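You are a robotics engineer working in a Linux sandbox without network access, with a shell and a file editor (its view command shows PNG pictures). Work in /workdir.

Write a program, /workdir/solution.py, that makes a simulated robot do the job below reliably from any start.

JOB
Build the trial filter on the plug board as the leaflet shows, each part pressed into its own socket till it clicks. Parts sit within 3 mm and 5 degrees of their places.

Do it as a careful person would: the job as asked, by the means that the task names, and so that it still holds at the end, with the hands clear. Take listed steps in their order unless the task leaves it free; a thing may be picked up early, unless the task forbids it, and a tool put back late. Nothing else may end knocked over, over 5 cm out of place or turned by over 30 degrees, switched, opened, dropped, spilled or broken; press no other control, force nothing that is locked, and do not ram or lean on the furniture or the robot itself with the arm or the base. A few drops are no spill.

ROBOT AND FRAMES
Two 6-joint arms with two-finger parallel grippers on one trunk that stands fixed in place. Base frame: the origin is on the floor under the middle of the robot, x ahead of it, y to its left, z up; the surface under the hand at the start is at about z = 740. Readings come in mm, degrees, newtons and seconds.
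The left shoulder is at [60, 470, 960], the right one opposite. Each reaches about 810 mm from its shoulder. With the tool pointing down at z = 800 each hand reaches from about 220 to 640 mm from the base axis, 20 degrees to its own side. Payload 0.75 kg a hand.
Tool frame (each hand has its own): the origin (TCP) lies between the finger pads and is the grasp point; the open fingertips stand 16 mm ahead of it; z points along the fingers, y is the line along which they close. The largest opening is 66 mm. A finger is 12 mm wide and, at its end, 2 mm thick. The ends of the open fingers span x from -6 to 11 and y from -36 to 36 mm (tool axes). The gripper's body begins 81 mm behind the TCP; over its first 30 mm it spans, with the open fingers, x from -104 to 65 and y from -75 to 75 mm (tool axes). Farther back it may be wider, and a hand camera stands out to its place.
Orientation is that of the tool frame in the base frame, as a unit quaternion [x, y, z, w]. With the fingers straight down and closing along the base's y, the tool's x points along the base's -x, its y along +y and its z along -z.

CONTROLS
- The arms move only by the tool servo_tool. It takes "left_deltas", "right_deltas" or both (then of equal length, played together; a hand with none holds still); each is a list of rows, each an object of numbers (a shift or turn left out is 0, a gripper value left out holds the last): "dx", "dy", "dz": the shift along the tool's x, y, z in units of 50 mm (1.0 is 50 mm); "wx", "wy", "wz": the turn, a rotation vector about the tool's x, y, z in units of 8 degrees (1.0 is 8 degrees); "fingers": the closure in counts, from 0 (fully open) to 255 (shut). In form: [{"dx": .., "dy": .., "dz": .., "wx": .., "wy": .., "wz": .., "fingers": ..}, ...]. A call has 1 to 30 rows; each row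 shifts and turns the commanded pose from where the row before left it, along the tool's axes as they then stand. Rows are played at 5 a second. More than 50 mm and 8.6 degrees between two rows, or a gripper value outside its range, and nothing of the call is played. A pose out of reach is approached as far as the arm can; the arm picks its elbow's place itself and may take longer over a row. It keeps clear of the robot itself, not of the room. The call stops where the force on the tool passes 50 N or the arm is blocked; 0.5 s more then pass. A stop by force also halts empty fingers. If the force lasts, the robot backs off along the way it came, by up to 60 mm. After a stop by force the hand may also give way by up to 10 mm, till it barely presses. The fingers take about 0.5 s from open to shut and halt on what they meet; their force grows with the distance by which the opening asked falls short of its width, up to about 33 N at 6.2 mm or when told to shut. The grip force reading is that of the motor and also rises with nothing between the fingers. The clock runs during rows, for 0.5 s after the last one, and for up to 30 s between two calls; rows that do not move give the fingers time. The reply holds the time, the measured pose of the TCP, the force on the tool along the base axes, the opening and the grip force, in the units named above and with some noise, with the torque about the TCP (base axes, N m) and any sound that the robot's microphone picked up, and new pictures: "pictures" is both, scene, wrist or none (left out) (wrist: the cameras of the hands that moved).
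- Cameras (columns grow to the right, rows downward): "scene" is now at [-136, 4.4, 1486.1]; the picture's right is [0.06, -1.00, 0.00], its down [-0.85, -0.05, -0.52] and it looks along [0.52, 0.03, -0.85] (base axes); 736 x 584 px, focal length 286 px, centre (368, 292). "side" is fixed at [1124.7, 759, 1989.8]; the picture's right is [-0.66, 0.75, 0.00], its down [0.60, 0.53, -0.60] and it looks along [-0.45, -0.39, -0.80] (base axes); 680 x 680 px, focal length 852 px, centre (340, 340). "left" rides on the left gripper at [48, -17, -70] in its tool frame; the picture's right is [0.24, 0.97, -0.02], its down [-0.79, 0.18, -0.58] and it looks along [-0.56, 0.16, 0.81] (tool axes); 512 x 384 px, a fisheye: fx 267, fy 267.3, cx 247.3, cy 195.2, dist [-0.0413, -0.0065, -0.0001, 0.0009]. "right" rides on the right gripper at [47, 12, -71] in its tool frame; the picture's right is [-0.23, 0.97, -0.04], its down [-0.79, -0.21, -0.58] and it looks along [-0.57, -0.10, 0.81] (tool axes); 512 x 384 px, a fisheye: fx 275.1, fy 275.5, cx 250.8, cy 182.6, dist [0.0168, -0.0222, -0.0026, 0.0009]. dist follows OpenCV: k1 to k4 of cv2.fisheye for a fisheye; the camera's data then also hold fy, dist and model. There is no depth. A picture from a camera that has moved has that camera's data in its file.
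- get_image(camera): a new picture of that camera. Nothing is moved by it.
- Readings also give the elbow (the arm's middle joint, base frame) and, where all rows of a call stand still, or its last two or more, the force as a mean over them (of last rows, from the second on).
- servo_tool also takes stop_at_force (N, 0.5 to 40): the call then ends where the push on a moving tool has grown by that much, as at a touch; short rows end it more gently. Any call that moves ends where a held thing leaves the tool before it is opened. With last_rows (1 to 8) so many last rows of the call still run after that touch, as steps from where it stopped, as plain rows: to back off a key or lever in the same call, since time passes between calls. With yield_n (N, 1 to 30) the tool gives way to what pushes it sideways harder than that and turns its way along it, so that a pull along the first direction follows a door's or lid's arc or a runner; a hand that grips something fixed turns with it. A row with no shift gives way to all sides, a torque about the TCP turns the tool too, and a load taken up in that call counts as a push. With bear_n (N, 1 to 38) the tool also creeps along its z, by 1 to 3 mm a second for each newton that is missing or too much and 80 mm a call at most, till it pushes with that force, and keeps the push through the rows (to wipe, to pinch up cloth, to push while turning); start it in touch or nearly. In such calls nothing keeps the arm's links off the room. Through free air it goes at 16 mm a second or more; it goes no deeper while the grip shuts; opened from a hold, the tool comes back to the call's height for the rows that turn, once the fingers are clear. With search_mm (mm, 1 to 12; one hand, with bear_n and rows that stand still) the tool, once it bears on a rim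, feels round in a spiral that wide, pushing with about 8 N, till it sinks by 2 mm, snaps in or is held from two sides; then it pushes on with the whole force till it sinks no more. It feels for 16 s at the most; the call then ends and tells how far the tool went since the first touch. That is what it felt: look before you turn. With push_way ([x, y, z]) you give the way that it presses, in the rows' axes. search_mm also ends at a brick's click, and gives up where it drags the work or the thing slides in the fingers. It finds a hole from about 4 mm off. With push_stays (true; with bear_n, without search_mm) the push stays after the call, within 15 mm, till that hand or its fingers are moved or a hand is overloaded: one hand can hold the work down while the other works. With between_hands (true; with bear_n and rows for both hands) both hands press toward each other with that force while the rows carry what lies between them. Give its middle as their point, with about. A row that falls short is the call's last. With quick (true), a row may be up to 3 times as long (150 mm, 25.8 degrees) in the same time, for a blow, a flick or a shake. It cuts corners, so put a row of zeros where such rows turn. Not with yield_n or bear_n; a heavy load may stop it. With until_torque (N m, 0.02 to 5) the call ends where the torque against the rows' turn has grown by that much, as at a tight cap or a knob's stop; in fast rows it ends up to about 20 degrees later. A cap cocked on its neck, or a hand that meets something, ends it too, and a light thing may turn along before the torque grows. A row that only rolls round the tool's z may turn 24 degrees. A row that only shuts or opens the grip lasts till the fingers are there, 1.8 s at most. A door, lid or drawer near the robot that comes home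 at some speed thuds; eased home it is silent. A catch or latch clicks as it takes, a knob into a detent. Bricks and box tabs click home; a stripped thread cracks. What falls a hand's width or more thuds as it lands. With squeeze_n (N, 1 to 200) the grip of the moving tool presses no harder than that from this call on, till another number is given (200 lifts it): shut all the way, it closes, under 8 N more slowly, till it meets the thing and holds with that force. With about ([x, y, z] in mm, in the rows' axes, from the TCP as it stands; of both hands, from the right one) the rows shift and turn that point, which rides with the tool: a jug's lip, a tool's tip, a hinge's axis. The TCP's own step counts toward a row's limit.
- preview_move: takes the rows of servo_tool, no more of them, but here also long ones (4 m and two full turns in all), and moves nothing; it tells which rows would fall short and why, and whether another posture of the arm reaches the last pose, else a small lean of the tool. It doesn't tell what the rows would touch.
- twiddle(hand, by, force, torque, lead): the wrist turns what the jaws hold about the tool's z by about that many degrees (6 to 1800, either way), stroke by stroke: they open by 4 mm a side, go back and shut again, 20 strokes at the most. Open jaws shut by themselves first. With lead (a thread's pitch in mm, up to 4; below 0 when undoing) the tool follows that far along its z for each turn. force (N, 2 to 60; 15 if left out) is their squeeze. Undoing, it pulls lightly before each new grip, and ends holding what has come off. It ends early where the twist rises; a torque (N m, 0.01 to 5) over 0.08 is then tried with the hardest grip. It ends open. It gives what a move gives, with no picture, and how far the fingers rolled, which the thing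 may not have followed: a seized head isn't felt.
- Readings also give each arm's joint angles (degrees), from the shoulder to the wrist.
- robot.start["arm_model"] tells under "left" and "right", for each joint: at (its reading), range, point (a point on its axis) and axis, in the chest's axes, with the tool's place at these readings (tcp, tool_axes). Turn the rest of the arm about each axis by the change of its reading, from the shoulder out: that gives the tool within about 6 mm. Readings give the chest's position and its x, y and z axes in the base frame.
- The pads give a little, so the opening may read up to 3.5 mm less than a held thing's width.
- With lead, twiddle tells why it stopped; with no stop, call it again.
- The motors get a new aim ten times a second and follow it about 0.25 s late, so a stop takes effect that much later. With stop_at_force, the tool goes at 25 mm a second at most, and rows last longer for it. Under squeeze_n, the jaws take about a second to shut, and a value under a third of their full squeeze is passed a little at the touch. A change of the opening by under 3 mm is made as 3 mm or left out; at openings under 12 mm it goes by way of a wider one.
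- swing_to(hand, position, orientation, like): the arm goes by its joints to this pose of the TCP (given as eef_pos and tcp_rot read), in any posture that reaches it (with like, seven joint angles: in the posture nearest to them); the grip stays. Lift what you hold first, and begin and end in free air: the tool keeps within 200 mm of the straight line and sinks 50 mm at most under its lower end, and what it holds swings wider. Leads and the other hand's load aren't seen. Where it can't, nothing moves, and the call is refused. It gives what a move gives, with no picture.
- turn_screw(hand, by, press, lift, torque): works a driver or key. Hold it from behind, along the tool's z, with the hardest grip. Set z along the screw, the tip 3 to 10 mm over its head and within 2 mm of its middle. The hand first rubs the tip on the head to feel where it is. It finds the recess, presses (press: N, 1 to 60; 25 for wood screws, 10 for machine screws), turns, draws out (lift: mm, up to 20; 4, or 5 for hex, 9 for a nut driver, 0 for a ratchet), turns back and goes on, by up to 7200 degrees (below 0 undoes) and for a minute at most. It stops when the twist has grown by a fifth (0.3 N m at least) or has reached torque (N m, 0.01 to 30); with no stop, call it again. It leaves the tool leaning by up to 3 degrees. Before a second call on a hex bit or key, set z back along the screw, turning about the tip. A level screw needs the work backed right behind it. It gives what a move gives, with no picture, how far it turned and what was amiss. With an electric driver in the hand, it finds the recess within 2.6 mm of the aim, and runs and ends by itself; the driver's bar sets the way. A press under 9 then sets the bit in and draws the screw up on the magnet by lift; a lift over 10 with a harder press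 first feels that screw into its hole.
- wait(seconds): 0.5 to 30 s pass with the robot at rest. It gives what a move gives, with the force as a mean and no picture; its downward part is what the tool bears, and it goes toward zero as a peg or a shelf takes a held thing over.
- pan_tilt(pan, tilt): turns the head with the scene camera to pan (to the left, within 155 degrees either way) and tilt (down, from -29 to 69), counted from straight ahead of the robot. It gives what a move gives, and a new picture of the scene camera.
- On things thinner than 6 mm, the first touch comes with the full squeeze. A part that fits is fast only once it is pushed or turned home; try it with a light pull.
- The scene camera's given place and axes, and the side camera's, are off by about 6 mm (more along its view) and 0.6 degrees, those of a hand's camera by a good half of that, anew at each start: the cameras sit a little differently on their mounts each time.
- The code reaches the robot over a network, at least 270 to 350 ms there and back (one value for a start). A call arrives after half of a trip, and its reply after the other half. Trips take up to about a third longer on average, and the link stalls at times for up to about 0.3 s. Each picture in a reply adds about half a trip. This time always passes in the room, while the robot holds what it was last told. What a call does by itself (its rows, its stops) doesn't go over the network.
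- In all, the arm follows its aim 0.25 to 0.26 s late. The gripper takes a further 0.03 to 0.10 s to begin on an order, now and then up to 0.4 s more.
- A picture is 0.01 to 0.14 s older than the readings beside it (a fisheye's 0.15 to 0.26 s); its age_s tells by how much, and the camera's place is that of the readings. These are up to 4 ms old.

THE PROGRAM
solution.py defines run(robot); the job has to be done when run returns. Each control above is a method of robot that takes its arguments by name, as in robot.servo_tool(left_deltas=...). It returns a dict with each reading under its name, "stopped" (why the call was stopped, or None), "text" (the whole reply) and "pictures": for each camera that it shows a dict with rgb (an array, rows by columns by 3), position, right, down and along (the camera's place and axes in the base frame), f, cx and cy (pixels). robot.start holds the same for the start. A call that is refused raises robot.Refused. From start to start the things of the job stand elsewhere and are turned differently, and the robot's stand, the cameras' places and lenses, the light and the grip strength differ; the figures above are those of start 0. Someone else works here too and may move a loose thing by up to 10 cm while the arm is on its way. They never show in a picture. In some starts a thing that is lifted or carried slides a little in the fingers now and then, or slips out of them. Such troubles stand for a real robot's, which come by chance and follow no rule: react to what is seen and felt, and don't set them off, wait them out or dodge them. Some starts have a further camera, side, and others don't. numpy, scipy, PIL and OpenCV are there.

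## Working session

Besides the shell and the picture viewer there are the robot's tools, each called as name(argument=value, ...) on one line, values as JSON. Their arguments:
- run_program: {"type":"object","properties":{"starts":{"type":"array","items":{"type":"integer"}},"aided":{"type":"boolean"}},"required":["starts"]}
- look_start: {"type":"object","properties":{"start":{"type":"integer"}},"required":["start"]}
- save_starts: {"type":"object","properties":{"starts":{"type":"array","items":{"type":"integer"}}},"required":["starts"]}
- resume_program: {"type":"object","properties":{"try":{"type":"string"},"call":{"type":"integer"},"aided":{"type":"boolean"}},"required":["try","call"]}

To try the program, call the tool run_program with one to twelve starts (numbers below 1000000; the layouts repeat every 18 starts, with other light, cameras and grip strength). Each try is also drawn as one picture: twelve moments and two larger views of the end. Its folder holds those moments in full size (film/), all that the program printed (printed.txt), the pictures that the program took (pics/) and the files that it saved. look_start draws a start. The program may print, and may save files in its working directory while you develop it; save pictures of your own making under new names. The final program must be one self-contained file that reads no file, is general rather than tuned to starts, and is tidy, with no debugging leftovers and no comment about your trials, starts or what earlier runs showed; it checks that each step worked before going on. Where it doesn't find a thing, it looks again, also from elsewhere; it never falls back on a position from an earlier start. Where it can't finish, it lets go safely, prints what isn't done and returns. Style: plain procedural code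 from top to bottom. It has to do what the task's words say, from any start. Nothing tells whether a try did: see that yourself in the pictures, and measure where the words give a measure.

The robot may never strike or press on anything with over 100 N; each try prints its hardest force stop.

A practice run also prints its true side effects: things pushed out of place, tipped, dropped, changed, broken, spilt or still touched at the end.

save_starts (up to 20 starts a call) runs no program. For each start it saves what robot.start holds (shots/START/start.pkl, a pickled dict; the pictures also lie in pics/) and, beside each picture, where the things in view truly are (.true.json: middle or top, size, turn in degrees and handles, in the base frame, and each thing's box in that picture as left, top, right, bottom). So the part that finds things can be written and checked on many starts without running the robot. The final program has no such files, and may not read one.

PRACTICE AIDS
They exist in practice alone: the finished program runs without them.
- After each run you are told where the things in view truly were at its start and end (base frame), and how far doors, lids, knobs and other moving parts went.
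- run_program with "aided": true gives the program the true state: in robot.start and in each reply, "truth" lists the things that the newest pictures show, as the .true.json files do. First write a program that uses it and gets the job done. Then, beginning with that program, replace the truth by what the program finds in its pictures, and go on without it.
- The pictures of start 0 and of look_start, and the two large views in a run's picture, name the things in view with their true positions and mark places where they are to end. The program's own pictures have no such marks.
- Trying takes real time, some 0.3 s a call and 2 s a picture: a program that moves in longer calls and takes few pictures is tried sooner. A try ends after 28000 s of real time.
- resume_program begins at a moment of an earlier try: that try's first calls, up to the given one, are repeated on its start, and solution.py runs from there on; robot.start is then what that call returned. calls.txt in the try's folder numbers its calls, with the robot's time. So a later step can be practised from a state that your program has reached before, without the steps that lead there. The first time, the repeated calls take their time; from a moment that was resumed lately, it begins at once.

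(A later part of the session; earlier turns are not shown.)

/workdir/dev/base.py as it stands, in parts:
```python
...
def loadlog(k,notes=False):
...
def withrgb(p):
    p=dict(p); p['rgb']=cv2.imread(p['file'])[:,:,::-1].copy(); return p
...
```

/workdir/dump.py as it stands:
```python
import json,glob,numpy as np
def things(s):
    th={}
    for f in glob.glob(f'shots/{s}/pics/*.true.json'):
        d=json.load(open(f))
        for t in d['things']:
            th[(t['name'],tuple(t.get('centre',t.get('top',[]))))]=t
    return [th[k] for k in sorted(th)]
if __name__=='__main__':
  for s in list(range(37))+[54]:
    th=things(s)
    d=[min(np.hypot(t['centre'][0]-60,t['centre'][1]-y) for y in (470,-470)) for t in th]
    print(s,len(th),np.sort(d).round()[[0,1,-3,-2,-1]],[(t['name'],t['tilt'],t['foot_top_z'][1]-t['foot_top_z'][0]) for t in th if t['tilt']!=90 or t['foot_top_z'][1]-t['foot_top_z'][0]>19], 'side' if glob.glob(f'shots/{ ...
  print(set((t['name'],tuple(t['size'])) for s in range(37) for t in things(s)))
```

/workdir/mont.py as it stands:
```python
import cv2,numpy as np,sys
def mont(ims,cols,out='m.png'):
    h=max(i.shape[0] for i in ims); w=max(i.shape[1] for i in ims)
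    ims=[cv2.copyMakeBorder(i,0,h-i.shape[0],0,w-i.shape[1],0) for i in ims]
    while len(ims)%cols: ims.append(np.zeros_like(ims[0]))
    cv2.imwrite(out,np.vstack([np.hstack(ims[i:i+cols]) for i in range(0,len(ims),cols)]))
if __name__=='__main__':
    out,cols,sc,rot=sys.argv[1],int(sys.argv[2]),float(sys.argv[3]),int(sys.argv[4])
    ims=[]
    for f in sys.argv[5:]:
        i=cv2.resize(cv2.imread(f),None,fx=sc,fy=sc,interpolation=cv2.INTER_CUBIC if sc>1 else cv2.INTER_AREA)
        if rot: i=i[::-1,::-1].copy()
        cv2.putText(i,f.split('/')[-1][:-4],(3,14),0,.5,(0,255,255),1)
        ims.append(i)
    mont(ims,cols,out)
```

```bash
cd /workdir && ls -la . src dev && cat mk.sh && cat dev/wrap.py && cat dev/base.py
```

```text
.:
total 2972
drwxr-xr-x  9 agent agent    4096 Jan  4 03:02 .
drwxr-xr-x 22 root  root     4096 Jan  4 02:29 ..
drwxr-xr-x  2 agent agent    4096 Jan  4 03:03 __pycache__
drwxr-xr-x  2 agent agent    4096 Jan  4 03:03 dev
-rw-r--r--  1 agent agent     771 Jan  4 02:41 dump.py
-rw-r--r--  1 agent agent  141726 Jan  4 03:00 m.png
-rw-r--r--  1 agent agent 2806087 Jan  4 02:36 m2.png
-rwxr-xr-x  1 agent agent     167 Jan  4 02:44 mk.sh
-rw-r--r--  1 agent agent     766 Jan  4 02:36 mont.py
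drwxr-xr-x  2 agent agent    4096 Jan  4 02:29 pics
drwxr-xr-x 11 agent agent    4096 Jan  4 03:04 runs
drwxr-xr-x 40 agent agent    4096 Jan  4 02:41 shots
-rw-r--r--  1 agent agent   33384 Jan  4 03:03 solution.py
drwxr-xr-x  2 agent agent    4096 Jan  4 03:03 src
drwxr-xr-x  3 agent agent    4096 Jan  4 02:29 start0

dev:
total 272
drwxr-xr-x 2 agent agent   4096 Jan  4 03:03 .
drwxr-xr-x 9 agent agent   4096 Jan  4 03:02 ..
-rw-r--r-- 1 agent agent   1898 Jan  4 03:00 base.py
-rw-r--r-- 1 agent agent   3038 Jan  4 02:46 boards.pkl
-rw-r--r-- 1 agent agent 178471 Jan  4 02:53 cal.pkl
-rw-r--r-- 1 agent agent   1482 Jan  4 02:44 e1.py
-rw-r--r-- 1 agent agent   2601 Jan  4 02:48 e2.py
-rw-r--r-- 1 agent agent   2278 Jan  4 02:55 e3.py
-rw-r--r-- 1 agent agent   1217 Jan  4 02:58 e4.py
-rw-r--r-- 1 agent agent   1556 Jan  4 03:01 e5.py
-rw-r--r-- 1 agent agent   1396 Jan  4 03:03 e6.py
-rw-r--r-- 1 agent agent   8295 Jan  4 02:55 mounts.pkl
-rw-r--r-- 1 agent agent    318 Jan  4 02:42 t1.py
-rw-r--r-- 1 agent agent   3373 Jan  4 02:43 t2.py
-rw-r--r-- 1 agent agent    592 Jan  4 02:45 t3.py
-rw-r--r-- 1 agent agent    852 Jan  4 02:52 t4.py
-rw-r--r-- 1 agent agent   1847 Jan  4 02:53 t5.py
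-rw-r--r-- 1 agent agent   1696 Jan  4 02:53 t6.py
-rw-r--r-- 1 agent agent   1490 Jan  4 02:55 t7.py
-rw-r--r-- 1 agent agent    852 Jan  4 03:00 t8.py
-rw-r--r-- 1 agent agent    880 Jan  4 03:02 t9.py
-rw-r--r-- 1 agent agent   1254 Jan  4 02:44 wrap.py
-rw-r--r-- 1 agent agent   1508 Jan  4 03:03 x0.py

src:
total 48
drwxr-xr-x 2 agent agent 4096 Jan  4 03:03 .
drwxr-xr-x 9 agent agent 4096 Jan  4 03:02 ..
-rw-r--r-- 1 agent agent 5670 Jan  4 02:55 a_geom.py
-rw-r--r-- 1 agent agent 6047 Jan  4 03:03 b_kin.py
-rw-r--r-- 1 agent agent 8734 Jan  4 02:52 c_board.py
-rw-r--r-- 1 agent agent 8775 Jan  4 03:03 f_move.py
#!/bin/bash
# usage: mk.sh [experiment files]  -> dev build of solution.py
cd /workdir; cat src/*.py "$@" dev/wrap.py > solution.py; python3 -m py_compile solution.py

# ======== DEV HARNESS
import pickle as _pk, time as _tm, traceback as _tb
class _Log:
    def __init__(s,robot):
        s._r=robot; s.start=robot.start; s.Refused=robot.Refused; s.n=0; s.f=open('log.pkl','wb'); s.t=0; s.np=0
        s._put('start',{},robot.start)
    def _put(s,name,kw,r):
        r2=dict(r); r2['pictures']={k:{a:b for a,b in p.items() if a!='rgb'} for k,p in r.get('pictures',{}).items()}
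        for p in r.get('pictures',{}).values(): p['call']=s.n; s.np+=1
        s.t=r.get('time',s.t)
        _pk.dump((s.n,name,kw,r2,_tm.time()),s.f); s.f.flush()
    def __getattr__(s,name):
        def call(**kw):
            r=getattr(s._r,name)(**kw); s.n+=1; s._put(name,kw,r); return r
        return call
_L=None
def note(tag,**kw):
    _pk.dump((_L.n,'note',tag,kw,_tm.time()),_L.f)
def say(*a):
    with np.printoptions(precision=1,suppress=True,linewidth=200):
        open('say.txt','a').write(f'[{_L.n} {_L.t:.0f}s] '+' '.join(f'{x:.2f}' if isinstance(x,float) else str(x) for x in a)+'\n')
_run=run
def run(robot):
    global _L
    _L=_Log(robot); t=_tm.time()
    try: _run(_L)
    except Exception: print(_tb.format_exc()[-900:])
    print(f'calls {_L.n} pics {_L.np} real {_tm.time()-t:.0f}s cpu {_tm.process_time():.0f}s')
import sys,glob,json,pickle,os,time
sys.path.insert(0,'/workdir')
os.chdir('/workdir')
for _f in sorted(glob.glob('/workdir/src/*.py')): exec(compile(open(_f).read(),_f,'exec'))
from mont import mont
from dump import things
np.set_printoptions(precision=2,suppress=True,linewidth=160)
def loadpic(f):
    p=json.load(open(f[:-4]+'.json')); p['rgb']=cv2.imread(f)[:,:,::-1].copy(); return p
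def loadstart(s): return pickle.load(open(f'/workdir/shots/{s}/start.pkl','rb'))
def big(im,k): return cv2.resize(np.ascontiguousarray(im),None,fx=k,fy=k,interpolation=cv2.INTER_CUBIC)
def rundir(k): return sorted(glob.glob(f'/workdir/runs/{k:03d}_*'))[0]
def loadlog(k,notes=False):
    d=rundir(k); f=open(d+'/log.pkl','rb'); L=[]
    files={c:sorted(glob.glob(f'{d}/pics/*_{c}.png'),key=lambda n:int(n.split('/')[-1].split('_')[0])) for c in ('left','right','scene','side')}
    while True:
        try: e=pickle.load(f)
        except Exception: break
        if e[1]=='note':
            if notes: L.append(e)
            continue
        for c,p in e[3]['pictures'].items():
            p['file']=files[c].pop(0) if files[c] else None; p['call']=e[0]
        L.append(e)
    return L
def withrgb(p):
    p=dict(p); p['rgb']=cv2.imread(p['file'])[:,:,::-1].copy(); return p
def say(*a): print(*a)
def note(*a,**k): pass
def plot(curves,title='',w=600,h=150):
    im=np.full((h,w,3),255,np.uint8); lo=min(np.min(c) for c in curves); hi=max(np.max(c) for c in curves)+1e-9
    for c,col in zip(curves,[(200,0,0),(0,0,220),(0,150,0),(0,0,0),(200,0,200),(0,160,200)]):
        P=np.c_[np.linspace(5,w-5,len(c)),h-5-(np.array(c)-lo)/(hi-lo)*(h-20)].astype(np.int32)
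        cv2.polylines(im,[P],False,col,1,cv2.LINE_AA)
        for p in P: cv2.circle(im,tuple(p.tolist()),2,col,-1)
    cv2.putText(im,f'{title} {lo:.2f}..{hi:.2f}',(3,11),0,.4,(0,0,0),1); cv2.rectangle(im,(0,0),(w-1,h-1),(0,0,0)); return im
```

```bash
cd /workdir && cat src/a_geom.py src/b_kin.py
```

```text
from types import SimpleNamespace

import cv2
import numpy as np
from scipy import ndimage
from scipy.optimize import least_squares
from scipy.spatial.transform import Rotation

HANDS = ("left", "right")
X, Y, Z = np.eye(3)


# ---------------------------------------------------------------- poses (4 x 4, mm)

def unit(v):
    v = np.asarray(v, float)
    return v / np.maximum(np.linalg.norm(v, axis=-1, keepdims=True), 1e-12)


def rotation(vector):
    return cv2.Rodrigues(np.asarray(vector, float))[0]


def turn(axis, degrees):
    return rotation(np.radians(degrees) * np.asarray(axis, float))


def rotation_vector(matrix):
    return Rotation.from_matrix(matrix[:3, :3]).as_rotvec()


def pose(axes=None, place=(0, 0, 0)):
    result = np.eye(4)
    if axes is not None:
        result[:3, :3] = axes
    result[:3, 3] = place
    return result


def inverse(frame):
    return pose(frame[:3, :3].T, -frame[:3, :3].T @ frame[:3, 3])


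def apply(frame, points):
    return np.asarray(points, float) @ frame[:3, :3].T + frame[:3, 3]


def shifted(frame, shift):
    return pose(frame[:3, :3], frame[:3, 3] + shift)


def apart(a, b):
    """Distance (mm) and angle (degrees) between two poses."""
    cosine = (np.sum(a[:3, :3] * b[:3, :3]) - 1) / 2
    return np.linalg.norm(a[:3, 3] - b[:3, 3]), np.degrees(np.arccos(np.clip(cosine, -1, 1)))


def between(a, b, share):
    step = rotation_vector(a[:3, :3].T @ b[:3, :3])
    return pose(a[:3, :3] @ rotation(share * step), a[:3, 3] + share * (b[:3, 3] - a[:3, 3]))


def nudged(frame, step):
    """The pose shifted by step[:3] and turned about its own origin by step[3:] (radians)."""
    return pose(rotation(step[3:]) @ frame[:3, :3], frame[:3, 3] + step[:3])


# ---------------------------------------------------------------- cameras

def camera_pose(picture):
    axes = np.array([picture["right"], picture["down"], picture["along"]], float).T
    left, _, right = np.linalg.svd(axes)
    return pose(left @ right, picture["position"])


def lens_curve(picture, angle):
    k = picture["dist"]
    square = angle * angle
    return angle * (1 + square * (k[0] + square * (k[1] + square * (k[2] + square * k[3]))))


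def project(picture, points):
    """Pixels of points that are given in the camera's frame."""
    points = np.asarray(points, float)
    if picture.get("model") == "fisheye":
        radius = np.maximum(np.hypot(points[..., 0], points[..., 1]), 1e-9)
        scale = lens_curve(picture, np.minimum(np.arctan2(radius, points[..., 2]), 1.45)) / radius
    else:
        scale = 1 / np.maximum(points[..., 2], 1e-3)
    return np.stack([picture["cx"] + picture["f"] * scale * points[..., 0],
                     picture["cy"] + picture.get("fy", picture["f"]) * scale * points[..., 1]], -1)


def rays(picture, pixels):
    """Unit lines of sight of pixels, in the camera's frame."""
    pixels = np.asarray(pixels, float)
    u = (pixels[..., 0] - picture["cx"]) / picture["f"]
    v = (pixels[..., 1] - picture["cy"]) / picture.get("fy", picture["f"])
    if picture.get("model") != "fisheye":
        return unit(np.stack([u, v, np.ones_like(u)], -1))
    radius = np.maximum(np.hypot(u, v), 1e-9)
    angles = np.linspace(0, 1.45, 600)
    angle = np.interp(radius, np.maximum.accumulate(lens_curve(picture, angles)), angles)
    return np.stack([u / radius * np.sin(angle), v / radius * np.sin(angle), np.cos(angle)], -1)


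def on_level(picture, camera, pixels, height):
    """Where the pixels' lines of sight meet a level plane."""
    ways = rays(picture, pixels) @ camera[:3, :3].T
    return camera[:3, 3] + ways * ((height - camera[2, 3]) / np.minimum(ways[..., 2:], -1e-3))


def sample(image, pixels, outside=0):
    """The image's values at any array of pixels."""
    flat = np.asarray(pixels, np.float32).reshape(-1, 2)
    count = len(flat)
    flat = np.concatenate([flat, np.zeros((-count % 512 or 512, 2), np.float32)]).reshape(-1, 512, 2)
    values = cv2.remap(image, flat, None, cv2.INTER_LINEAR, borderValue=(outside,) * 4)
    return values.reshape((-1,) + image.shape[2:])[:count].reshape(np.shape(pixels)[:-1] + image.shape[2:])


def in_view(picture, pixels, margin=4):
    height, width = picture["rgb"].shape[:2]
    u, v = pixels[..., 0], pixels[..., 1]
    inside = (u > margin) & (u < width - 1 - margin) & (v > margin) & (v < height - 1 - margin)
    if picture.get("model") == "fisheye":
        inside &= np.hypot(u - picture["cx"], v - picture["cy"]) < 0.5 * width - margin
    return inside


def fit_pose(misses, start, prior, weight, spread, rounds=4):
    """The pose near a prior that makes misses(pose) small, outliers aside; and its information matrix."""
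    frame = start
    steps = np.diag([0.05] * 3 + [0.0005] * 3)
    for _ in range(rounds):
        miss = misses(frame)
        slope = np.array([(misses(nudged(frame, step)) - miss) / step.sum() for step in steps]).T
        trust = 1 / (1 + (miss / (2 * spread)) ** 2) ** 2 / spread ** 2
        known = slope.T @ (slope * trust[:, None])
        frame = nudged(frame, -np.linalg.solve(known + weight, slope.T @ (miss * trust) + weight @ offset(frame, prior)))
    return frame, known


def offset(frame, reference):
    """The step that nudges the reference onto the pose."""
    return np.r_[frame[:3, 3] - reference[:3, 3], cv2.Rodrigues(frame[:3, :3] @ reference[:3, :3].T)[0].ravel()]


def doubt(millimetres, degrees, axes=np.eye(3)):
    """The information matrix of a pose that is this uncertain along and about these axes."""
    both = np.kron(np.eye(2), axes)
    return both @ np.diag(1 / np.r_[np.ones(3) * millimetres, np.ones(3) * np.radians(degrees)] ** 2) @ both.T


# ---------------------------------------------------------------- the arms' geometry

UPPER_ARM = np.array([59.55, 0, 300.0])
FOREARM = 300.0
HAND_LENGTH = 199.7
# By how many degrees each joint trails its aim: per N m of weight, by friction, and by friction per N m.
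DRAG = np.array([[0, 0.15, 0], [0.1, 0.45, 0.06], [0.1, 0.35, 0.03], [0.1, 0.1, 0], [0.1, 0.2, 0], [0, 0.25, 0]])
DRAG_DOUBT = np.array([[0, 0.1, 0], [0.15, 0.25, 0.05], [0.15, 0.2, 0.04], [0.3, 0.1, 0], [0.5, 0.15, 0], [0, 0.15, 0]])


def roll(angle):
    c, s = np.cos(angle), np.sin(angle)
    return np.array([[c, -s, 0], [s, c, 0], [0, 0, 1]])


def pitch(angle):
    c, s = np.cos(angle), np.sin(angle)
    return np.array([[c, 0, s], [0, 1, 0], [-s, 0, c]])


def chain(arm, joints):
    """The tool's pose, and a point and the axis of each joint, at these angles (radians)."""
    side, shoulder = arm.side, arm.shoulder
    waist = roll(side * joints[0])
    elbow = shoulder + waist @ pitch(joints[1]) @ UPPER_ARM
    forearm = waist @ pitch(joints[1] + joints[2]) @ roll(side * joints[3])
    wrist = elbow + FOREARM * forearm[:, 2]
    hand = forearm @ pitch(joints[4]) @ roll(side * joints[5])
    points = np.array([shoulder, shoulder, elbow, wrist, wrist, wrist])
    axes = np.array([side * Z, waist[:, 1], waist[:, 1], side * forearm[:, 2], forearm[:, 1], side * hand[:, 2]])
    return pose(hand, wrist + HAND_LENGTH * hand[:, 2]), points, axes


def forward(arm, joints):
    return chain(arm, joints)[0]


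def stretch(arm, tool):
    """The wrist's distance from the shoulder."""
    return np.linalg.norm(tool[:3, 3] - HAND_LENGTH * tool[:3, 2] - arm.shoulder)


def backward(arm, tool, near=None):
    """Joint angles for a pose of the tool: elbow up, and the wrist bent downward or as at near."""
    wrist = tool[:3, 3] - HAND_LENGTH * tool[:3, 2] - arm.shoulder
    upper, crook = np.linalg.norm(UPPER_ARM), np.arctan2(UPPER_ARM[0], UPPER_ARM[2])
    span = np.clip(np.linalg.norm(wrist), 20, upper + FOREARM - 1e-6)
    heading = np.arctan2(wrist[1], wrist[0])
    lean = (np.arctan2(np.hypot(wrist[0], wrist[1]), wrist[2]) - crook
            - np.arccos((upper ** 2 + span ** 2 - FOREARM ** 2) / (2 * upper * span)))
    bend = crook + np.arccos((span ** 2 - upper ** 2 - FOREARM ** 2) / (2 * upper * FOREARM))
    rest = (roll(heading) @ pitch(lean + bend)).T @ tool[:3, :3]
    choices = []
    for way in (1,) if near is None else (1, -1):
        twist = np.arctan2(way * rest[1, 2], way * rest[0, 2])
        nod = way * np.arccos(np.clip(rest[2, 2], -1, 1))
        last = (roll(twist) @ pitch(nod)).T @ rest
        spin = np.arctan2(last[1, 0], last[0, 0])
        choices.append(np.array([arm.side * heading, lean, bend, arm.side * twist, nod, arm.side * spin]))
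    return choices[0] if near is None else min(choices, key=lambda joints: np.abs(joints - near).sum())


def read_tool(reply, name):
    return pose(Rotation.from_quat(reply[name + "_tcp_rot"]).as_matrix(), reply[name + "_eef_pos"])


def new_arm(start, name):
    """An arm: base maps its readings to the board's frame, zero holds its joints' offsets."""
    model = start["arm_model"][name]
    shoulder = np.array(start["chest position"]) + np.array(model["point"][1]) @ np.array(start["chest axes"])
    arm = SimpleNamespace(name=name, side=np.sign(model["axis"][0][2]), shoulder=shoulder,
                          base=np.eye(4), zero=np.zeros(6), views=[], gap=start[name + "_finger_gap"],
                          lens=start["pictures"][name], part=None, adrift=True, ways=np.zeros(6),
                          drag=DRAG.copy(), drag_scatter=np.array([np.diag(row ** 2) for row in DRAG_DOUBT]))
    tool = read_tool(start, name)
    arm.joints = arm.aim = arm.goal = backward(arm, tool)
    arm.mount = arm.stated_mount = inverse(tool) @ camera_pose(arm.lens)
    arm.stated_base = arm.base
    return arm


def tool_at(arm, joints=None):
    """The tool's true pose in the board's frame, at these readings or the latest ones."""
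    return arm.base @ forward(arm, (arm.joints if joints is None else joints) + arm.zero)


def joints_for(arm, tool):
    return backward(arm, inverse(arm.base) @ tool) - arm.zero


def levers(points, axes, place):
    """How a frame at a place shifts and turns for turns about these axes (6 x n)."""
    return np.hstack([np.cross(axes, place - points), axes]).T


def joint_levers(arm, joints, place):
    _, points, axes = chain(arm, joints + arm.zero)
    return levers(apply(arm.base, points), axes @ arm.base[:3, :3].T, place)


def calibrate(arm, rounds):
    """Fits the arm's base, its joints' offsets and its camera's mount to all its views of the board."""
    prior = 1 / np.r_[15, 15, 15, np.radians([0.4, 0.4, 3]),
                      np.radians([0.01, 0.5, 0.5, 2.5, 2.5, 4]), 3, 3, 3, np.radians([0.4, 0.4, 0.4])] ** 2
    for _ in range(rounds):
        hub = pose(place=arm.shoulder)
        known = np.diag(prior)
        pull = -prior * np.r_[offset(arm.base @ hub, arm.stated_base @ hub), arm.zero,
                              offset(arm.mount, arm.stated_mount)]
        for joints, seen, scatter in arm.views:
            tool = tool_at(arm, joints)
            camera = tool @ arm.mount
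            by_joints = joint_levers(arm, joints, camera[:3, 3])
            slope = np.hstack([np.eye(6, 3), levers(apply(arm.base, arm.shoulder), np.eye(3), camera[:3, 3]),
                               by_joints, np.kron(np.eye(2), tool[:3, :3])])
            weight = np.linalg.inv(scatter + by_joints @ by_joints.T * np.radians(0.035) ** 2)
            miss = offset(seen, camera)
            if len(arm.views) > 7:
                weight = weight / (1 + miss @ weight @ miss / 30)
            known += slope.T @ weight @ slope
            pull += slope.T @ weight @ miss
        step = np.linalg.solve(known, pull)
        arm.base = nudged(arm.base @ hub, step[:6]) @ inverse(hub)
        arm.zero = arm.zero + step[6:12]
        arm.mount = nudged(arm.mount, step[12:])
    arm.unsure = np.linalg.inv(known)
```

```bash
cd /workdir && cat src/c_board.py src/f_move.py dev/x0.py dev/e6.py
```

```text
# ---------------------------------------------------------------- the plug board

# Board frame: x to the reader's right, y away from the reader, z up from the printed face.
BOARD_BOX = (-225.0, 225.0, -137.0, 97.0)
# The leaflet's step, the part, and the socket's x, y and turn.
SOCKETS = [
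    (2, "fuse", -180, 66, 0), (2, "large choke", -60, 66, 0),
    (2, "small choke", 60, 66, 0), (2, "line link", 180, 66, 0),
    (2, "neutral link", -180, -66, 0), (2, "large choke", -60, -66, 0),
    (2, "small choke", 60, -66, 0), (2, "neutral link", 180, -66, 0),
    (3, "earth link", -180, -112, 0), (3, "ferrite", -60, -112, 0),
    (3, "earth link", 60, -112, 0), (3, "earth link", 180, -112, 0),
    (3, "varistor", -144, 0, 90), (3, "resistor", -96, 0, 90),
    (3, "film capacitor", -24, 0, 90), (3, "film capacitor", 96, 0, 90),
    (3, "4.7 nF capacitor", 24, 22, 90), (3, "4.7 nF capacitor", 24, -22, 90),
    (3, "1 nF capacitor", 144, 22, 90), (3, "1 nF capacitor", 144, -22, 90),
]
SEATS = [pose(turn(Z, angle), (x, y, 0)) for _, _, x, y, angle in SOCKETS]
PIN_OFFSET = 9.5
PAD_HALF = 14.5
HOLES = np.concatenate([apply(seat, [(-PIN_OFFSET, 0, 0), (PIN_OFFSET, 0, 0)]) for seat in SEATS])
# The printed wires, from end to end.
WIRES = np.array(
    [(x + 17, y, x + 103, y) for x in (-180, -60, 60) for y in (66, -66, -112)]
    + [(x, y, x + 8, y) for x in (-205, 197) for y in (66, -66, -112)]
    + [(x, a, x, b) for x in (-144, -96, -24, 96) for a, b in ((17, 63), (-63, -26))]
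    + [(x, a, x, b) for x in (24, 144) for a, b in ((48, 63), (-63, -48))]
    + [(x, -109, x, -2) for x in (2, 122)] + [(x + 2, 0, x + 19, 0) for x in (2, 122)], float)


def board_print():
    """The board's print in shades of grey, a pixel to a millimetre, with the origin in the middle."""
    image = np.full((1600, 2400), 0.45, np.float32)

    def pixel(x, y):
        return int(1200 + 4 * x), int(800 + 4 * y)

    cv2.rectangle(image, pixel(*BOARD_BOX[::2]), pixel(*BOARD_BOX[1::2]), 1.0, -1)
    for wire in WIRES:
        cv2.line(image, pixel(*wire[:2]), pixel(*wire[2:]), 0.3, 7)
    for x, y, _ in (seat[:3, 3] for seat in SEATS):
        cv2.rectangle(image, pixel(x - PAD_HALF, y - PAD_HALF), pixel(x + PAD_HALF, y + PAD_HALF), 0.75, -1)
    for x, y, _ in HOLES:
        cv2.circle(image, pixel(x, y), 12, 0.2, -1)
    return cv2.resize(image, None, fx=0.25, fy=0.25, interpolation=cv2.INTER_AREA)


BOARD_PRINT = board_print()


def level_grid(box, step, height=0.0):
    """Points of a level grid; rows run along y and columns along x."""
    x, y = np.meshgrid(np.arange(box[0], box[1], step), np.arange(box[2], box[3], step))
    return np.stack([x, y, np.full(x.shape, height)], -1)


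def band_pass(image, fine, coarse):
    return cv2.GaussianBlur(image, (0, 0), fine) - cv2.GaussianBlur(image, (0, 0), coarse)


def shade(picture):
    return np.log(picture["rgb"].astype(np.float32).mean(2) + 25)


def find_board(picture, height):
    """The board's rough pose in the base frame from a far picture, and how well it matches."""
    step = 3.0
    grid = level_grid((0, 950, -750, 750), step, height)
    view = sample(shade(picture), project(picture, apply(inverse(camera_pose(picture)), grid)), 4.0)
    view = np.clip(band_pass(view, 0.7, 6), -0.15, 0.15)
    patch = level_grid((-270, 271, -270, 271), step)
    soft = cv2.GaussianBlur(BOARD_PRINT, (0, 0), 1.5)
    best = (-1, None)
    for angle in np.arange(-180, 180, 1.5):
        local = patch @ turn(Z, angle)
        wanted = np.clip(band_pass(np.log(sample(soft, local[..., :2] + (300, 200), 0.45)), 0.7, 6), -0.15, 0.15)
        _, score, _, (column, row) = cv2.minMaxLoc(cv2.matchTemplate(view, wanted, cv2.TM_CCORR))
        score /= np.sum(wanted ** 2)
        if score > best[0]:
            best = (score, pose(turn(Z, angle), grid[row + len(patch) // 2, column + len(patch) // 2]))
    return best[1], best[0]


def board_stripes():
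    """Dark stripes of the print: their middles, the ways across them, and their widths."""
    stripes = []
    for wire in WIRES:
        a, b = np.r_[wire[:2], 0], np.r_[wire[2:], 0]
        for middle in np.linspace(a, b, int(np.linalg.norm(b - a) / 9) + 3)[1:-1]:
            stripes.append([*middle, *np.cross(unit(b - a), Z), 1.8])
    for hole in HOLES:
        stripes += [[*hole, *unit(way), 4.0] for way in (X, Y, X + Y, X - Y)]
    for seat in SEATS:
        stripes.append([*seat[:3, 3], *seat[:3, 1], 2 * PAD_HALF])
        stripes += [[*apply(seat, (0, y, 0)), *seat[:3, 0], 2 * PAD_HALF] for y in (-11, 11)]
    stripes = np.array(stripes)
    return stripes[:, :3], stripes[:, 3:6], stripes[:, 6]


STRIPES = board_stripes()


def match_stripes(picture, grey, camera, reach):
    """Finds the stripes within reach (pixels) of where this camera pose expects them."""
    middle, across, width = STRIPES
    view = inverse(camera)
    pixel = project(picture, apply(view, middle))
    lengthwise = unit(project(picture, apply(view, middle + np.cross(across, Z))) - pixel)
    normal = lengthwise[:, ::-1] * (1, -1)
    scale = np.abs(np.sum((project(picture, apply(view, middle + across)) - pixel) * normal, 1))
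    keep = in_view(picture, pixel, 6) & (scale > 0.3)
    middle, across, width, normal, scale, lengthwise = (
        values[keep] for values in (middle, across, width, normal, scale, lengthwise))
    shifts = np.arange(-reach, reach + 0.1, 0.5)
    half = np.maximum(width * scale / 2, 1.3)

    def profile(extra):
        lengths = (shifts + extra[:, None]) / scale[:, None]
        pixels = project(picture, apply(view, middle[:, None] + lengths[..., None] * across[:, None]))
        return sum(sample(grey, pixels + k * lengthwise[:, None], 3.0) for k in (-1, 0, 1)) / 3

    falling = profile(-half - 1.3) - profile(-half + 1.3)
    rising = profile(half + 1.3) - profile(half - 1.3)
    strength = np.sqrt(np.maximum(falling, 0) * np.maximum(rising, 0))
    shift, peak, index = peaks(strength, shifts)
    rows = np.arange(len(index))
    even = np.abs(falling - rising)[rows, index] < 0.7 * peak
    found = (peak > 0.05) & even & (np.abs(shift) < reach - 0.4)
    seen = project(picture, apply(view, middle + (shift / scale)[:, None] * across))
    return middle[found], seen[found], normal[found]


def peaks(curves, shifts):
    """Where each row peaks, between the samples; its height; and the nearest sample."""
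    index = np.clip(curves.argmax(1), 1, len(shifts) - 2)
    a, b, c = (curves[np.arange(len(index)), index + k] for k in (-1, 0, 1))
    fine = np.clip(0.5 * (c - a) / np.maximum(2 * b - a - c, 1e-9), -1, 1)
    return shifts[index] + fine * (shifts[1] - shifts[0]), b, index


def rough_cameras(picture, grey, camera):
    """Camera poses round the given one under which the board's print matches best."""
    step, reach = 2.0, 22
    soft = cv2.GaussianBlur(BOARD_PRINT, (0, 0), 1)
    wanted = np.log(sample(soft, level_grid((-240, 240, -152, 112), step)[..., :2] + (300, 200)))
    wanted = np.clip(band_pass(wanted, 1.2, 5), -0.12, 0.12)
    grid = level_grid(np.array([-240, 240, -152, 112]) + step * reach * np.array([-1, 1, -1, 1]), step)
    found = []
    for rise in (-16, 0, 16):
        for lean in [np.zeros(3)] + [sign * axis for axis in (X, Y, Z, X + Y, X - Y) for sign in (1, -1)]:
            trial = nudged(camera, np.r_[0, 0, rise, np.radians(3) * lean])
            pixels = project(picture, apply(inverse(trial), grid))
            view = np.clip(band_pass(sample(grey, pixels), 1.2, 5), -0.12, 0.12)
            view *= cv2.erode(in_view(picture, pixels).astype(np.uint8), np.ones((15, 15)))
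            _, score, _, corner = cv2.minMaxLoc(cv2.matchTemplate(view, wanted, cv2.TM_CCORR))
            found.append((score, shifted(trial, np.r_[step * (reach - np.array(corner)), 0])))
    return [trial for _, trial in sorted(found, key=lambda item: -item[0])[:4]]


def camera_over_board(picture, guess, rough=False):
    """The camera's pose in the board's frame, its information matrix and the count of matches."""
    grey = shade(picture)
    best = (guess, np.zeros((6, 6)), 0)
    for camera in rough_cameras(picture, grey, guess) if rough else [guess]:
        for reach, spread in ((12, 3), (8, 1.5), (5, 0.8), (3, 0.4), (3, 0.25)):
            points, seen, normal = match_stripes(picture, grey, camera, reach)

            def misses(trial):
                return np.sum((project(picture, apply(inverse(trial), points)) - seen) * normal, 1)

            camera, known = fit_pose(misses, camera, guess, doubt(15, 3) if rough else doubt(3, 0.8), spread)
        count = np.sum(np.abs(misses(camera)) < 0.45)
        if count > max(best[2], 24, 0.62 * len(points)):
            best = (camera, known, count)
    return best


# ---------------------------------------------------------------- moving soft joints exactly

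def weight_torques(arm, joints):
    """The torques (N m) that the arm's own weight puts on its joints."""
    tool, points, axes = chain(arm, joints)
    torques = np.zeros(6)
    for newtons, middle, count in ((7.7, 0.32 * points[1] + 0.68 * points[2], 2),
                                   (7.2, 0.38 * points[2] + 0.62 * points[3], 3),
                                   (6.9, apply(tool, (-20, 0, -100)), 6)):
        lever = middle - points[:count]
        torques[:count] += newtons / 1000 * (axes[:count, 1] * lever[:, 0] - axes[:count, 0] * lever[:, 1])
    return torques


def drag_terms(arm, joints, ways):
    torques = weight_torques(arm, joints)
    return np.stack([-torques, ways, ways * np.abs(torques)], 1)


def lead(arm, joints, ways):
    """How far the aim must lie ahead of joints that turn these ways (0: at rest, with no pull)."""
    return np.radians(np.sum(drag_terms(arm, joints, ways) * arm.drag, 1))


def learn_drag(arm, which):
    terms = drag_terms(arm, arm.joints, arm.ways)
    surprise = np.degrees(arm.aim - arm.joints - lead(arm, arm.joints, arm.ways))
    for joint in np.flatnonzero(which):
        spread = arm.drag_scatter[joint] @ terms[joint]
        variance = terms[joint] @ spread + 0.2 ** 2
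        if surprise[joint] ** 2 < 16 * variance:
            arm.drag[joint] += spread * surprise[joint] / variance
            arm.drag_scatter[joint] -= 0.7 * np.outer(spread, spread) / variance


def take_readings(job, reply):
    for arm in job.arms:
        angles = np.radians(np.delete(reply[arm.name + "_joint angles"], 2))
        arm.joints = angles
        for _ in range(2):
            tool, points, axes = chain(arm, arm.joints)
            scale = np.array([8, 8, 8, 900, 900, 900])
            slope = np.vstack([scale[:, None] * levers(points, axes, tool[:3, 3]), 1200 * np.eye(6)])
            miss = np.r_[scale * offset(read_tool(reply, arm.name), tool), 1200 * (angles - arm.joints)]
            arm.joints = arm.joints + np.linalg.lstsq(slope, miss, rcond=None)[0]
        arm.gap = reply[arm.name + "_finger_gap"]
        arm.force = arm.base[:3, :3] @ reply[arm.name + "_ft_force"]
    return reply


def servo_row(before, after):
    step = inverse(before) @ after
    values = np.r_[step[:3, 3] / 50, np.degrees(rotation_vector(step)) / 8]
    return dict(zip(("dx", "dy", "dz", "wx", "wy", "wz"), np.where(np.abs(values) > 1e-9, values, 0).tolist()))


def play(job, arm, aims, gap=None, **options):
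    """Gives the joints one aim after another, five a second, and the fingers an opening."""
    for first in range(0, len(aims), 30):
        batch = aims[first:first + 30]
        tools = [forward(arm, joints) for joints in [arm.aim, *batch]]
        rows = [servo_row(a, b) for a, b in zip(tools, tools[1:])]
        if gap is not None:
            rows[0]["fingers"] = int(np.clip(round(255 * (1 - gap / 66)), 0, 255))
        if np.any(np.array([apart(a, b) for a, b in zip(tools, tools[1:])]) > (48, 8.2)):
            options = dict(options, quick=True)
        reply = take_readings(job, job.robot.servo_tool(**{arm.name + "_deltas": rows}, **options))
        arm.aim = batch[-1]
        if reply["stopped"]:
            say("STOPPED", reply["stopped"])
            arm.aim = arm.goal = arm.joints
            arm.adrift = True
            break
    return reply


def pin_aim(job, arm):
    """Gives the arm an aim that is known exactly, which it isn't at the start or after a stop."""
    aim = arm.joints + lead(arm, arm.joints, np.zeros(6))
    tool = forward(arm, aim)
    try:
        reply = job.robot.swing_to(hand=arm.name, position=tool[:3, 3].tolist(),
                                   orientation=Rotation.from_matrix(tool[:3, :3]).as_quat().tolist(),
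                                   like=np.insert(np.degrees(aim), 2, 0).tolist())
    except job.robot.Refused:
        say("pin refused")
        return
    take_readings(job, reply)
    arm.aim, arm.goal, arm.adrift = aim, arm.joints, False


def pace(arm, path, stride):
    """Spreads rows along a path of joint angles, at most a stride (mm) apart, gently at both ends."""
    fine = np.concatenate([path[:1]] + [np.linspace(a, b, int(np.abs(b - a).max() / 0.08) + 2)[1:]
                                        for a, b in zip(path, path[1:])])
    tools = [forward(arm, joints) for joints in fine]
    lengths = np.array([apart(a, b) for a, b in zip(tools, tools[1:])]) * (1, 4.2)
    lengths = np.maximum(lengths.max(1), 3 * np.degrees(np.abs(np.diff(fine, axis=0)).max(1)))
    marks = np.r_[0, np.cumsum(lengths + 1e-9)]
    count = 0
    while True:
        count += 1
        index = np.arange(count)
        steps = np.minimum(stride, np.minimum(15 + 25 * index, 2 + 7 * (count - 1 - index) ** 1.6))
        if steps.sum() >= marks[-1]:
            break
    wanted = np.cumsum(steps) * marks[-1] / steps.sum()
    return list(np.stack([np.interp(wanted, marks, column) for column in fine.T], 1))


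def follow(job, arm, path, stride=70, rest=1, free=True, **options):
    """Takes the joints through these angles, aiming ahead of them by their sag and friction."""
    aims, turned, anchor = [], np.zeros(6), arm.joints
    for joints in pace(arm, [arm.joints, *path], stride):
        moves = np.abs(joints - anchor) > np.radians(0.07)
        ways = np.where(moves, np.sign(joints - anchor), arm.ways)
        turned = np.where(ways == arm.ways, turned, 0) + moves * np.abs(joints - anchor)
        anchor, arm.ways = np.where(moves, joints, anchor), ways
        aims.append(joints + lead(arm, joints, ways))
    arm.goal = path[-1]
    reply = play(job, arm, aims + aims[-1:] * rest, **options)
    if free and rest and not arm.adrift:
        learn_drag(arm, turned > np.radians(0.8))
    return reply


def line_to(arm, tool, start=None):
    """Joint angles along the straight line to a pose of the tool."""
    start = tool_at(arm) if start is None else start
    distance, angle = apart(start, tool)
    count = int(max(distance / 12, angle / 5)) + 1
    return [joints_for(arm, between(start, tool, (k + 1) / count)) for k in range(count)]


def miss_of(arm, tool, point):
    """How far a point that rides with the tool is from where this pose would put it."""
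    return apply(tool_at(arm), point) - apply(tool, point)


def settle(job, arm, tool, limits, axes=np.eye(3), point=(0, 0, 12), tries=7):
    """Corrects the aim till a point of the tool is within limits (mm, along these axes) of its place."""
    goal = arm.goal = joints_for(arm, tool)
    for _ in range(tries):
        miss = miss_of(arm, tool, point) @ axes
        say("   settle", miss, np.degrees(arm.joints - goal) * 10)
        if np.linalg.norm(miss / limits) < 1 and apart(tool_at(arm), tool)[1] < 1.5:
            return True
        short = goal - arm.joints
        short *= np.abs(short) > np.radians([0.05, 0.1, 0.1, 0.15, 0.12, 0.4])
        ways = np.where(short != 0, np.sign(short), arm.ways)
        aim = np.where(ways == arm.ways, arm.aim + 0.8 * short, goal + lead(arm, goal, 0.85 * ways))
        arm.ways = ways
        if play(job, arm, [0.15 * arm.aim + 0.85 * aim, aim])["stopped"]:
            return False
    return np.linalg.norm(miss_of(arm, tool, point) @ axes / limits) < 1.6


def relax(job, arm, rows=1, **options):
    """Aims at where the arm is, so that it neither pushes nor pulls."""
    arm.ways, arm.goal = np.zeros(6), arm.joints
    aim = arm.joints + lead(arm, arm.joints, arm.ways)
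    return play(job, arm, pace(arm, [arm.aim, aim], 40) + [aim] * (rows - 1), **options)


def snap(job, arm, reply=None):
    """A picture of the hand's camera with its true pose; the board in it improves the arm's model."""
    picture = (reply or job.robot.get_image(camera=arm.name))["pictures"][arm.name]
    camera, known, count = camera_over_board(picture, tool_at(arm) @ arm.mount, rough=len(arm.views) < 5)
    say("   snap", arm.name, picture["call"], count, offset(camera, tool_at(arm) @ arm.mount) * [1, 1, 1, 57, 57, 57])
    if count:
        scatter = np.linalg.inv(known + doubt(30, 10)) + np.linalg.inv(doubt(0.1, 0.03))
        arm.views.append((arm.joints, camera, scatter))
        calibrate(arm, 3 if len(arm.views) < 12 else 1)
    reckoned = tool_at(arm) @ arm.mount
    picture["pose"] = nudged(reckoned, np.linalg.solve(known + doubt(0.5, 0.12), known @ offset(camera, reckoned)))
    picture["tool"] = picture["pose"] @ inverse(arm.mount)
    picture["gap"], picture["matches"] = arm.gap, count
    note("snap", hand=arm.name, pose=picture["pose"], tool=picture["tool"], gap=arm.gap, matches=count, tools=[tool_at(a) for a in job.arms], gaps=[a.gap for a in job.arms])
    return picture
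PARK=np.radians([-10,-10,100,0,90,0])
def aimed(arm,eye,target,spin):
    z=unit(np.array(target,float)-eye); x=unit(np.cross(turn(Z,spin)@Y,z)); return pose(np.array([x,np.cross(z,x),z]).T,eye)@inverse(arm.mount)
def okq(arm,T):
    q=np.degrees(joints_for(arm,T)); return stretch(arm,inverse(arm.base)@T)<592 and 15<q[4]<120 and abs(q[5])<168 and abs(q[3])<150 and q[1]<67
def setup(robot):
    job=SimpleNamespace(robot=robot,arms=[new_arm(robot.start,h) for h in HANDS])
    for a in job.arms: pin_aim(job,a); follow(job,a,[PARK])
    B,sc=find_board(robot.get_image(camera='scene')['pictures']['scene'],770)
    for a in job.arms:
        a.base=a.stated_base=inverse(B); s=a.side
        follow(job,a,[joints_for(a,aimed(a,np.array([s*200,-130,330]),[s*170,-30,0],0))])
        for eye,tg,spin in (((200,-130,300),(150,-40,0),0),((260,-60,240),(120,-40,0),-60),((100,-60,260),(180,-40,0),-110),((140,-170,200),(130,-50,0),-20),
                 ((300,-150,220),(130,-30,0),50),((150,-100,300),(170,-30,0),70),((300,-40,230),(140,-50,0),130),((200,-30,260),(160,-80,0),185)):
            T=aimed(a,np.array(eye)*[s,1,1],np.array(tg)*[s,1,1],spin*s); say(np.degrees(joints_for(a,T)),T[:3,3],okq(a,T))
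            if okq(a,T): snap(job,a,follow(job,a,[joints_for(a,T)],rest=2,pictures='wrist')); say('err',np.degrees(a.joints-a.goal)*10)
        say(np.degrees(a.zero),a.mount[:3,3],np.sqrt(np.diag(a.unsure))*np.r_[1,1,1,[57]*9,1,1,1,57,57,57]*10,a.drag.T*10)
        follow(job,a,[PARK])
    return job
def run(robot):
    job=setup(robot); L,R=job.arms
    for t in robot.start['truth']:
        P=np.array(t['centre']); a=L if P[1]>0 else R
        if t['name'] in getattr(job,'seen',[]): continue
        P=apply(a.base,P); sh=apply(a.base,a.shoulder); d=unit((P-sh)*[1,1,0]); spin=np.degrees(np.arctan2(-d[0],d[1]))
        T=aimed(a,P-25*d+[0,0,125],P-20*d,spin)
        if not okq(a,T): T=aimed(a,P-70*d+[0,0,118],P,spin)
        if not okq(a,T): say('skip',t['name']); continue
        job.seen=getattr(job,'seen',[])+[t['name']]
        o=R if a is L else L
        if np.abs(o.goal-PARK).max()>.1: follow(job,o,[PARK])
        r=follow(job,a,[joints_for(a,shifted(T,80*Z)),joints_for(a,T)],rest=2,pictures='wrist'); say(t['name'],P); snap(job,a,r); note('part',t=t,P=P,base=a.base)
        settle(job,a,T,[.8,.8,1.5])
        follow(job,a,[joints_for(a,shifted(T,80*Z))])
    follow(job,R,[PARK])
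    for k,x in enumerate((Y,Z)):
        T=pose(np.array([x,np.cross(X,x),X]).T,[40,-180,135]); say(np.degrees(joints_for(L,T)))
        follow(job,L,[joints_for(L,shifted(T,30*Z)),joints_for(L,T)],gap=34)
        for eye,tg in (([20,-180,290],[10,-180,135]),([20,-180,400],[-30,-180,135])):
            V=aimed(R,np.array(eye),tg,90); say(okq(R,V),np.degrees(joints_for(R,V)))
            snap(job,R,follow(job,R,[joints_for(R,shifted(V,[60,0,60])),joints_for(R,V)],rest=2,pictures='wrist'))
```

```bash
cd /workdir && cat > dev/t10.py <<'E'
from base import *
L=loadlog(9,notes=True)
ims=[]
for e in L:
    if e[1]!='note' and e[0] in (25,27,30,33,36,38,42,44,47,56):
        for c,p in e[3]['pictures'].items(): ims.append(withrgb(p)['rgb']); print(e[0],c,p['file'])
mont(ims,4)
E
python3 dev/t10.py; cat mont.py
```

```text
25 right /workdir/runs/009_start12/pics/035_right.png
27 right /workdir/runs/009_start12/pics/038_right.png
30 left /workdir/runs/009_start12/pics/042_left.png
33 right /workdir/runs/009_start12/pics/046_right.png
36 left /workdir/runs/009_start12/pics/050_left.png
38 left /workdir/runs/009_start12/pics/053_left.png
42 right /workdir/runs/009_start12/pics/058_right.png
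44 right /workdir/runs/009_start12/pics/061_right.png
47 left /workdir/runs/009_start12/pics/065_left.png
56 right /workdir/runs/009_start12/pics/076_right.png
import cv2,numpy as np,sys
def mont(ims,cols,out='m.png'):
    h=max(i.shape[0] for i in ims); w=max(i.shape[1] for i in ims)
    ims=[cv2.copyMakeBorder(i,0,h-i.shape[0],0,w-i.shape[1],0) for i in ims]
    while len(ims)%cols: ims.append(np.zeros_like(ims[0]))
    cv2.imwrite(out,np.vstack([np.hstack(ims[i:i+cols]) for i in range(0,len(ims),cols)]))
if __name__=='__main__':
    out,cols,sc,rot=sys.argv[1],int(sys.argv[2]),float(sys.argv[3]),int(sys.argv[4])
    ims=[]
    for f in sys.argv[5:]:
        i=cv2.resize(cv2.imread(f),None,fx=sc,fy=sc,interpolation=cv2.INTER_CUBIC if sc>1 else cv2.INTER_AREA)
        if rot: i=i[::-1,::-1].copy()
        cv2.putText(i,f.split('/')[-1][:-4],(3,14),0,.5,(0,255,255),1)
        ims.append(i)
    mont(ims,cols,out)
```

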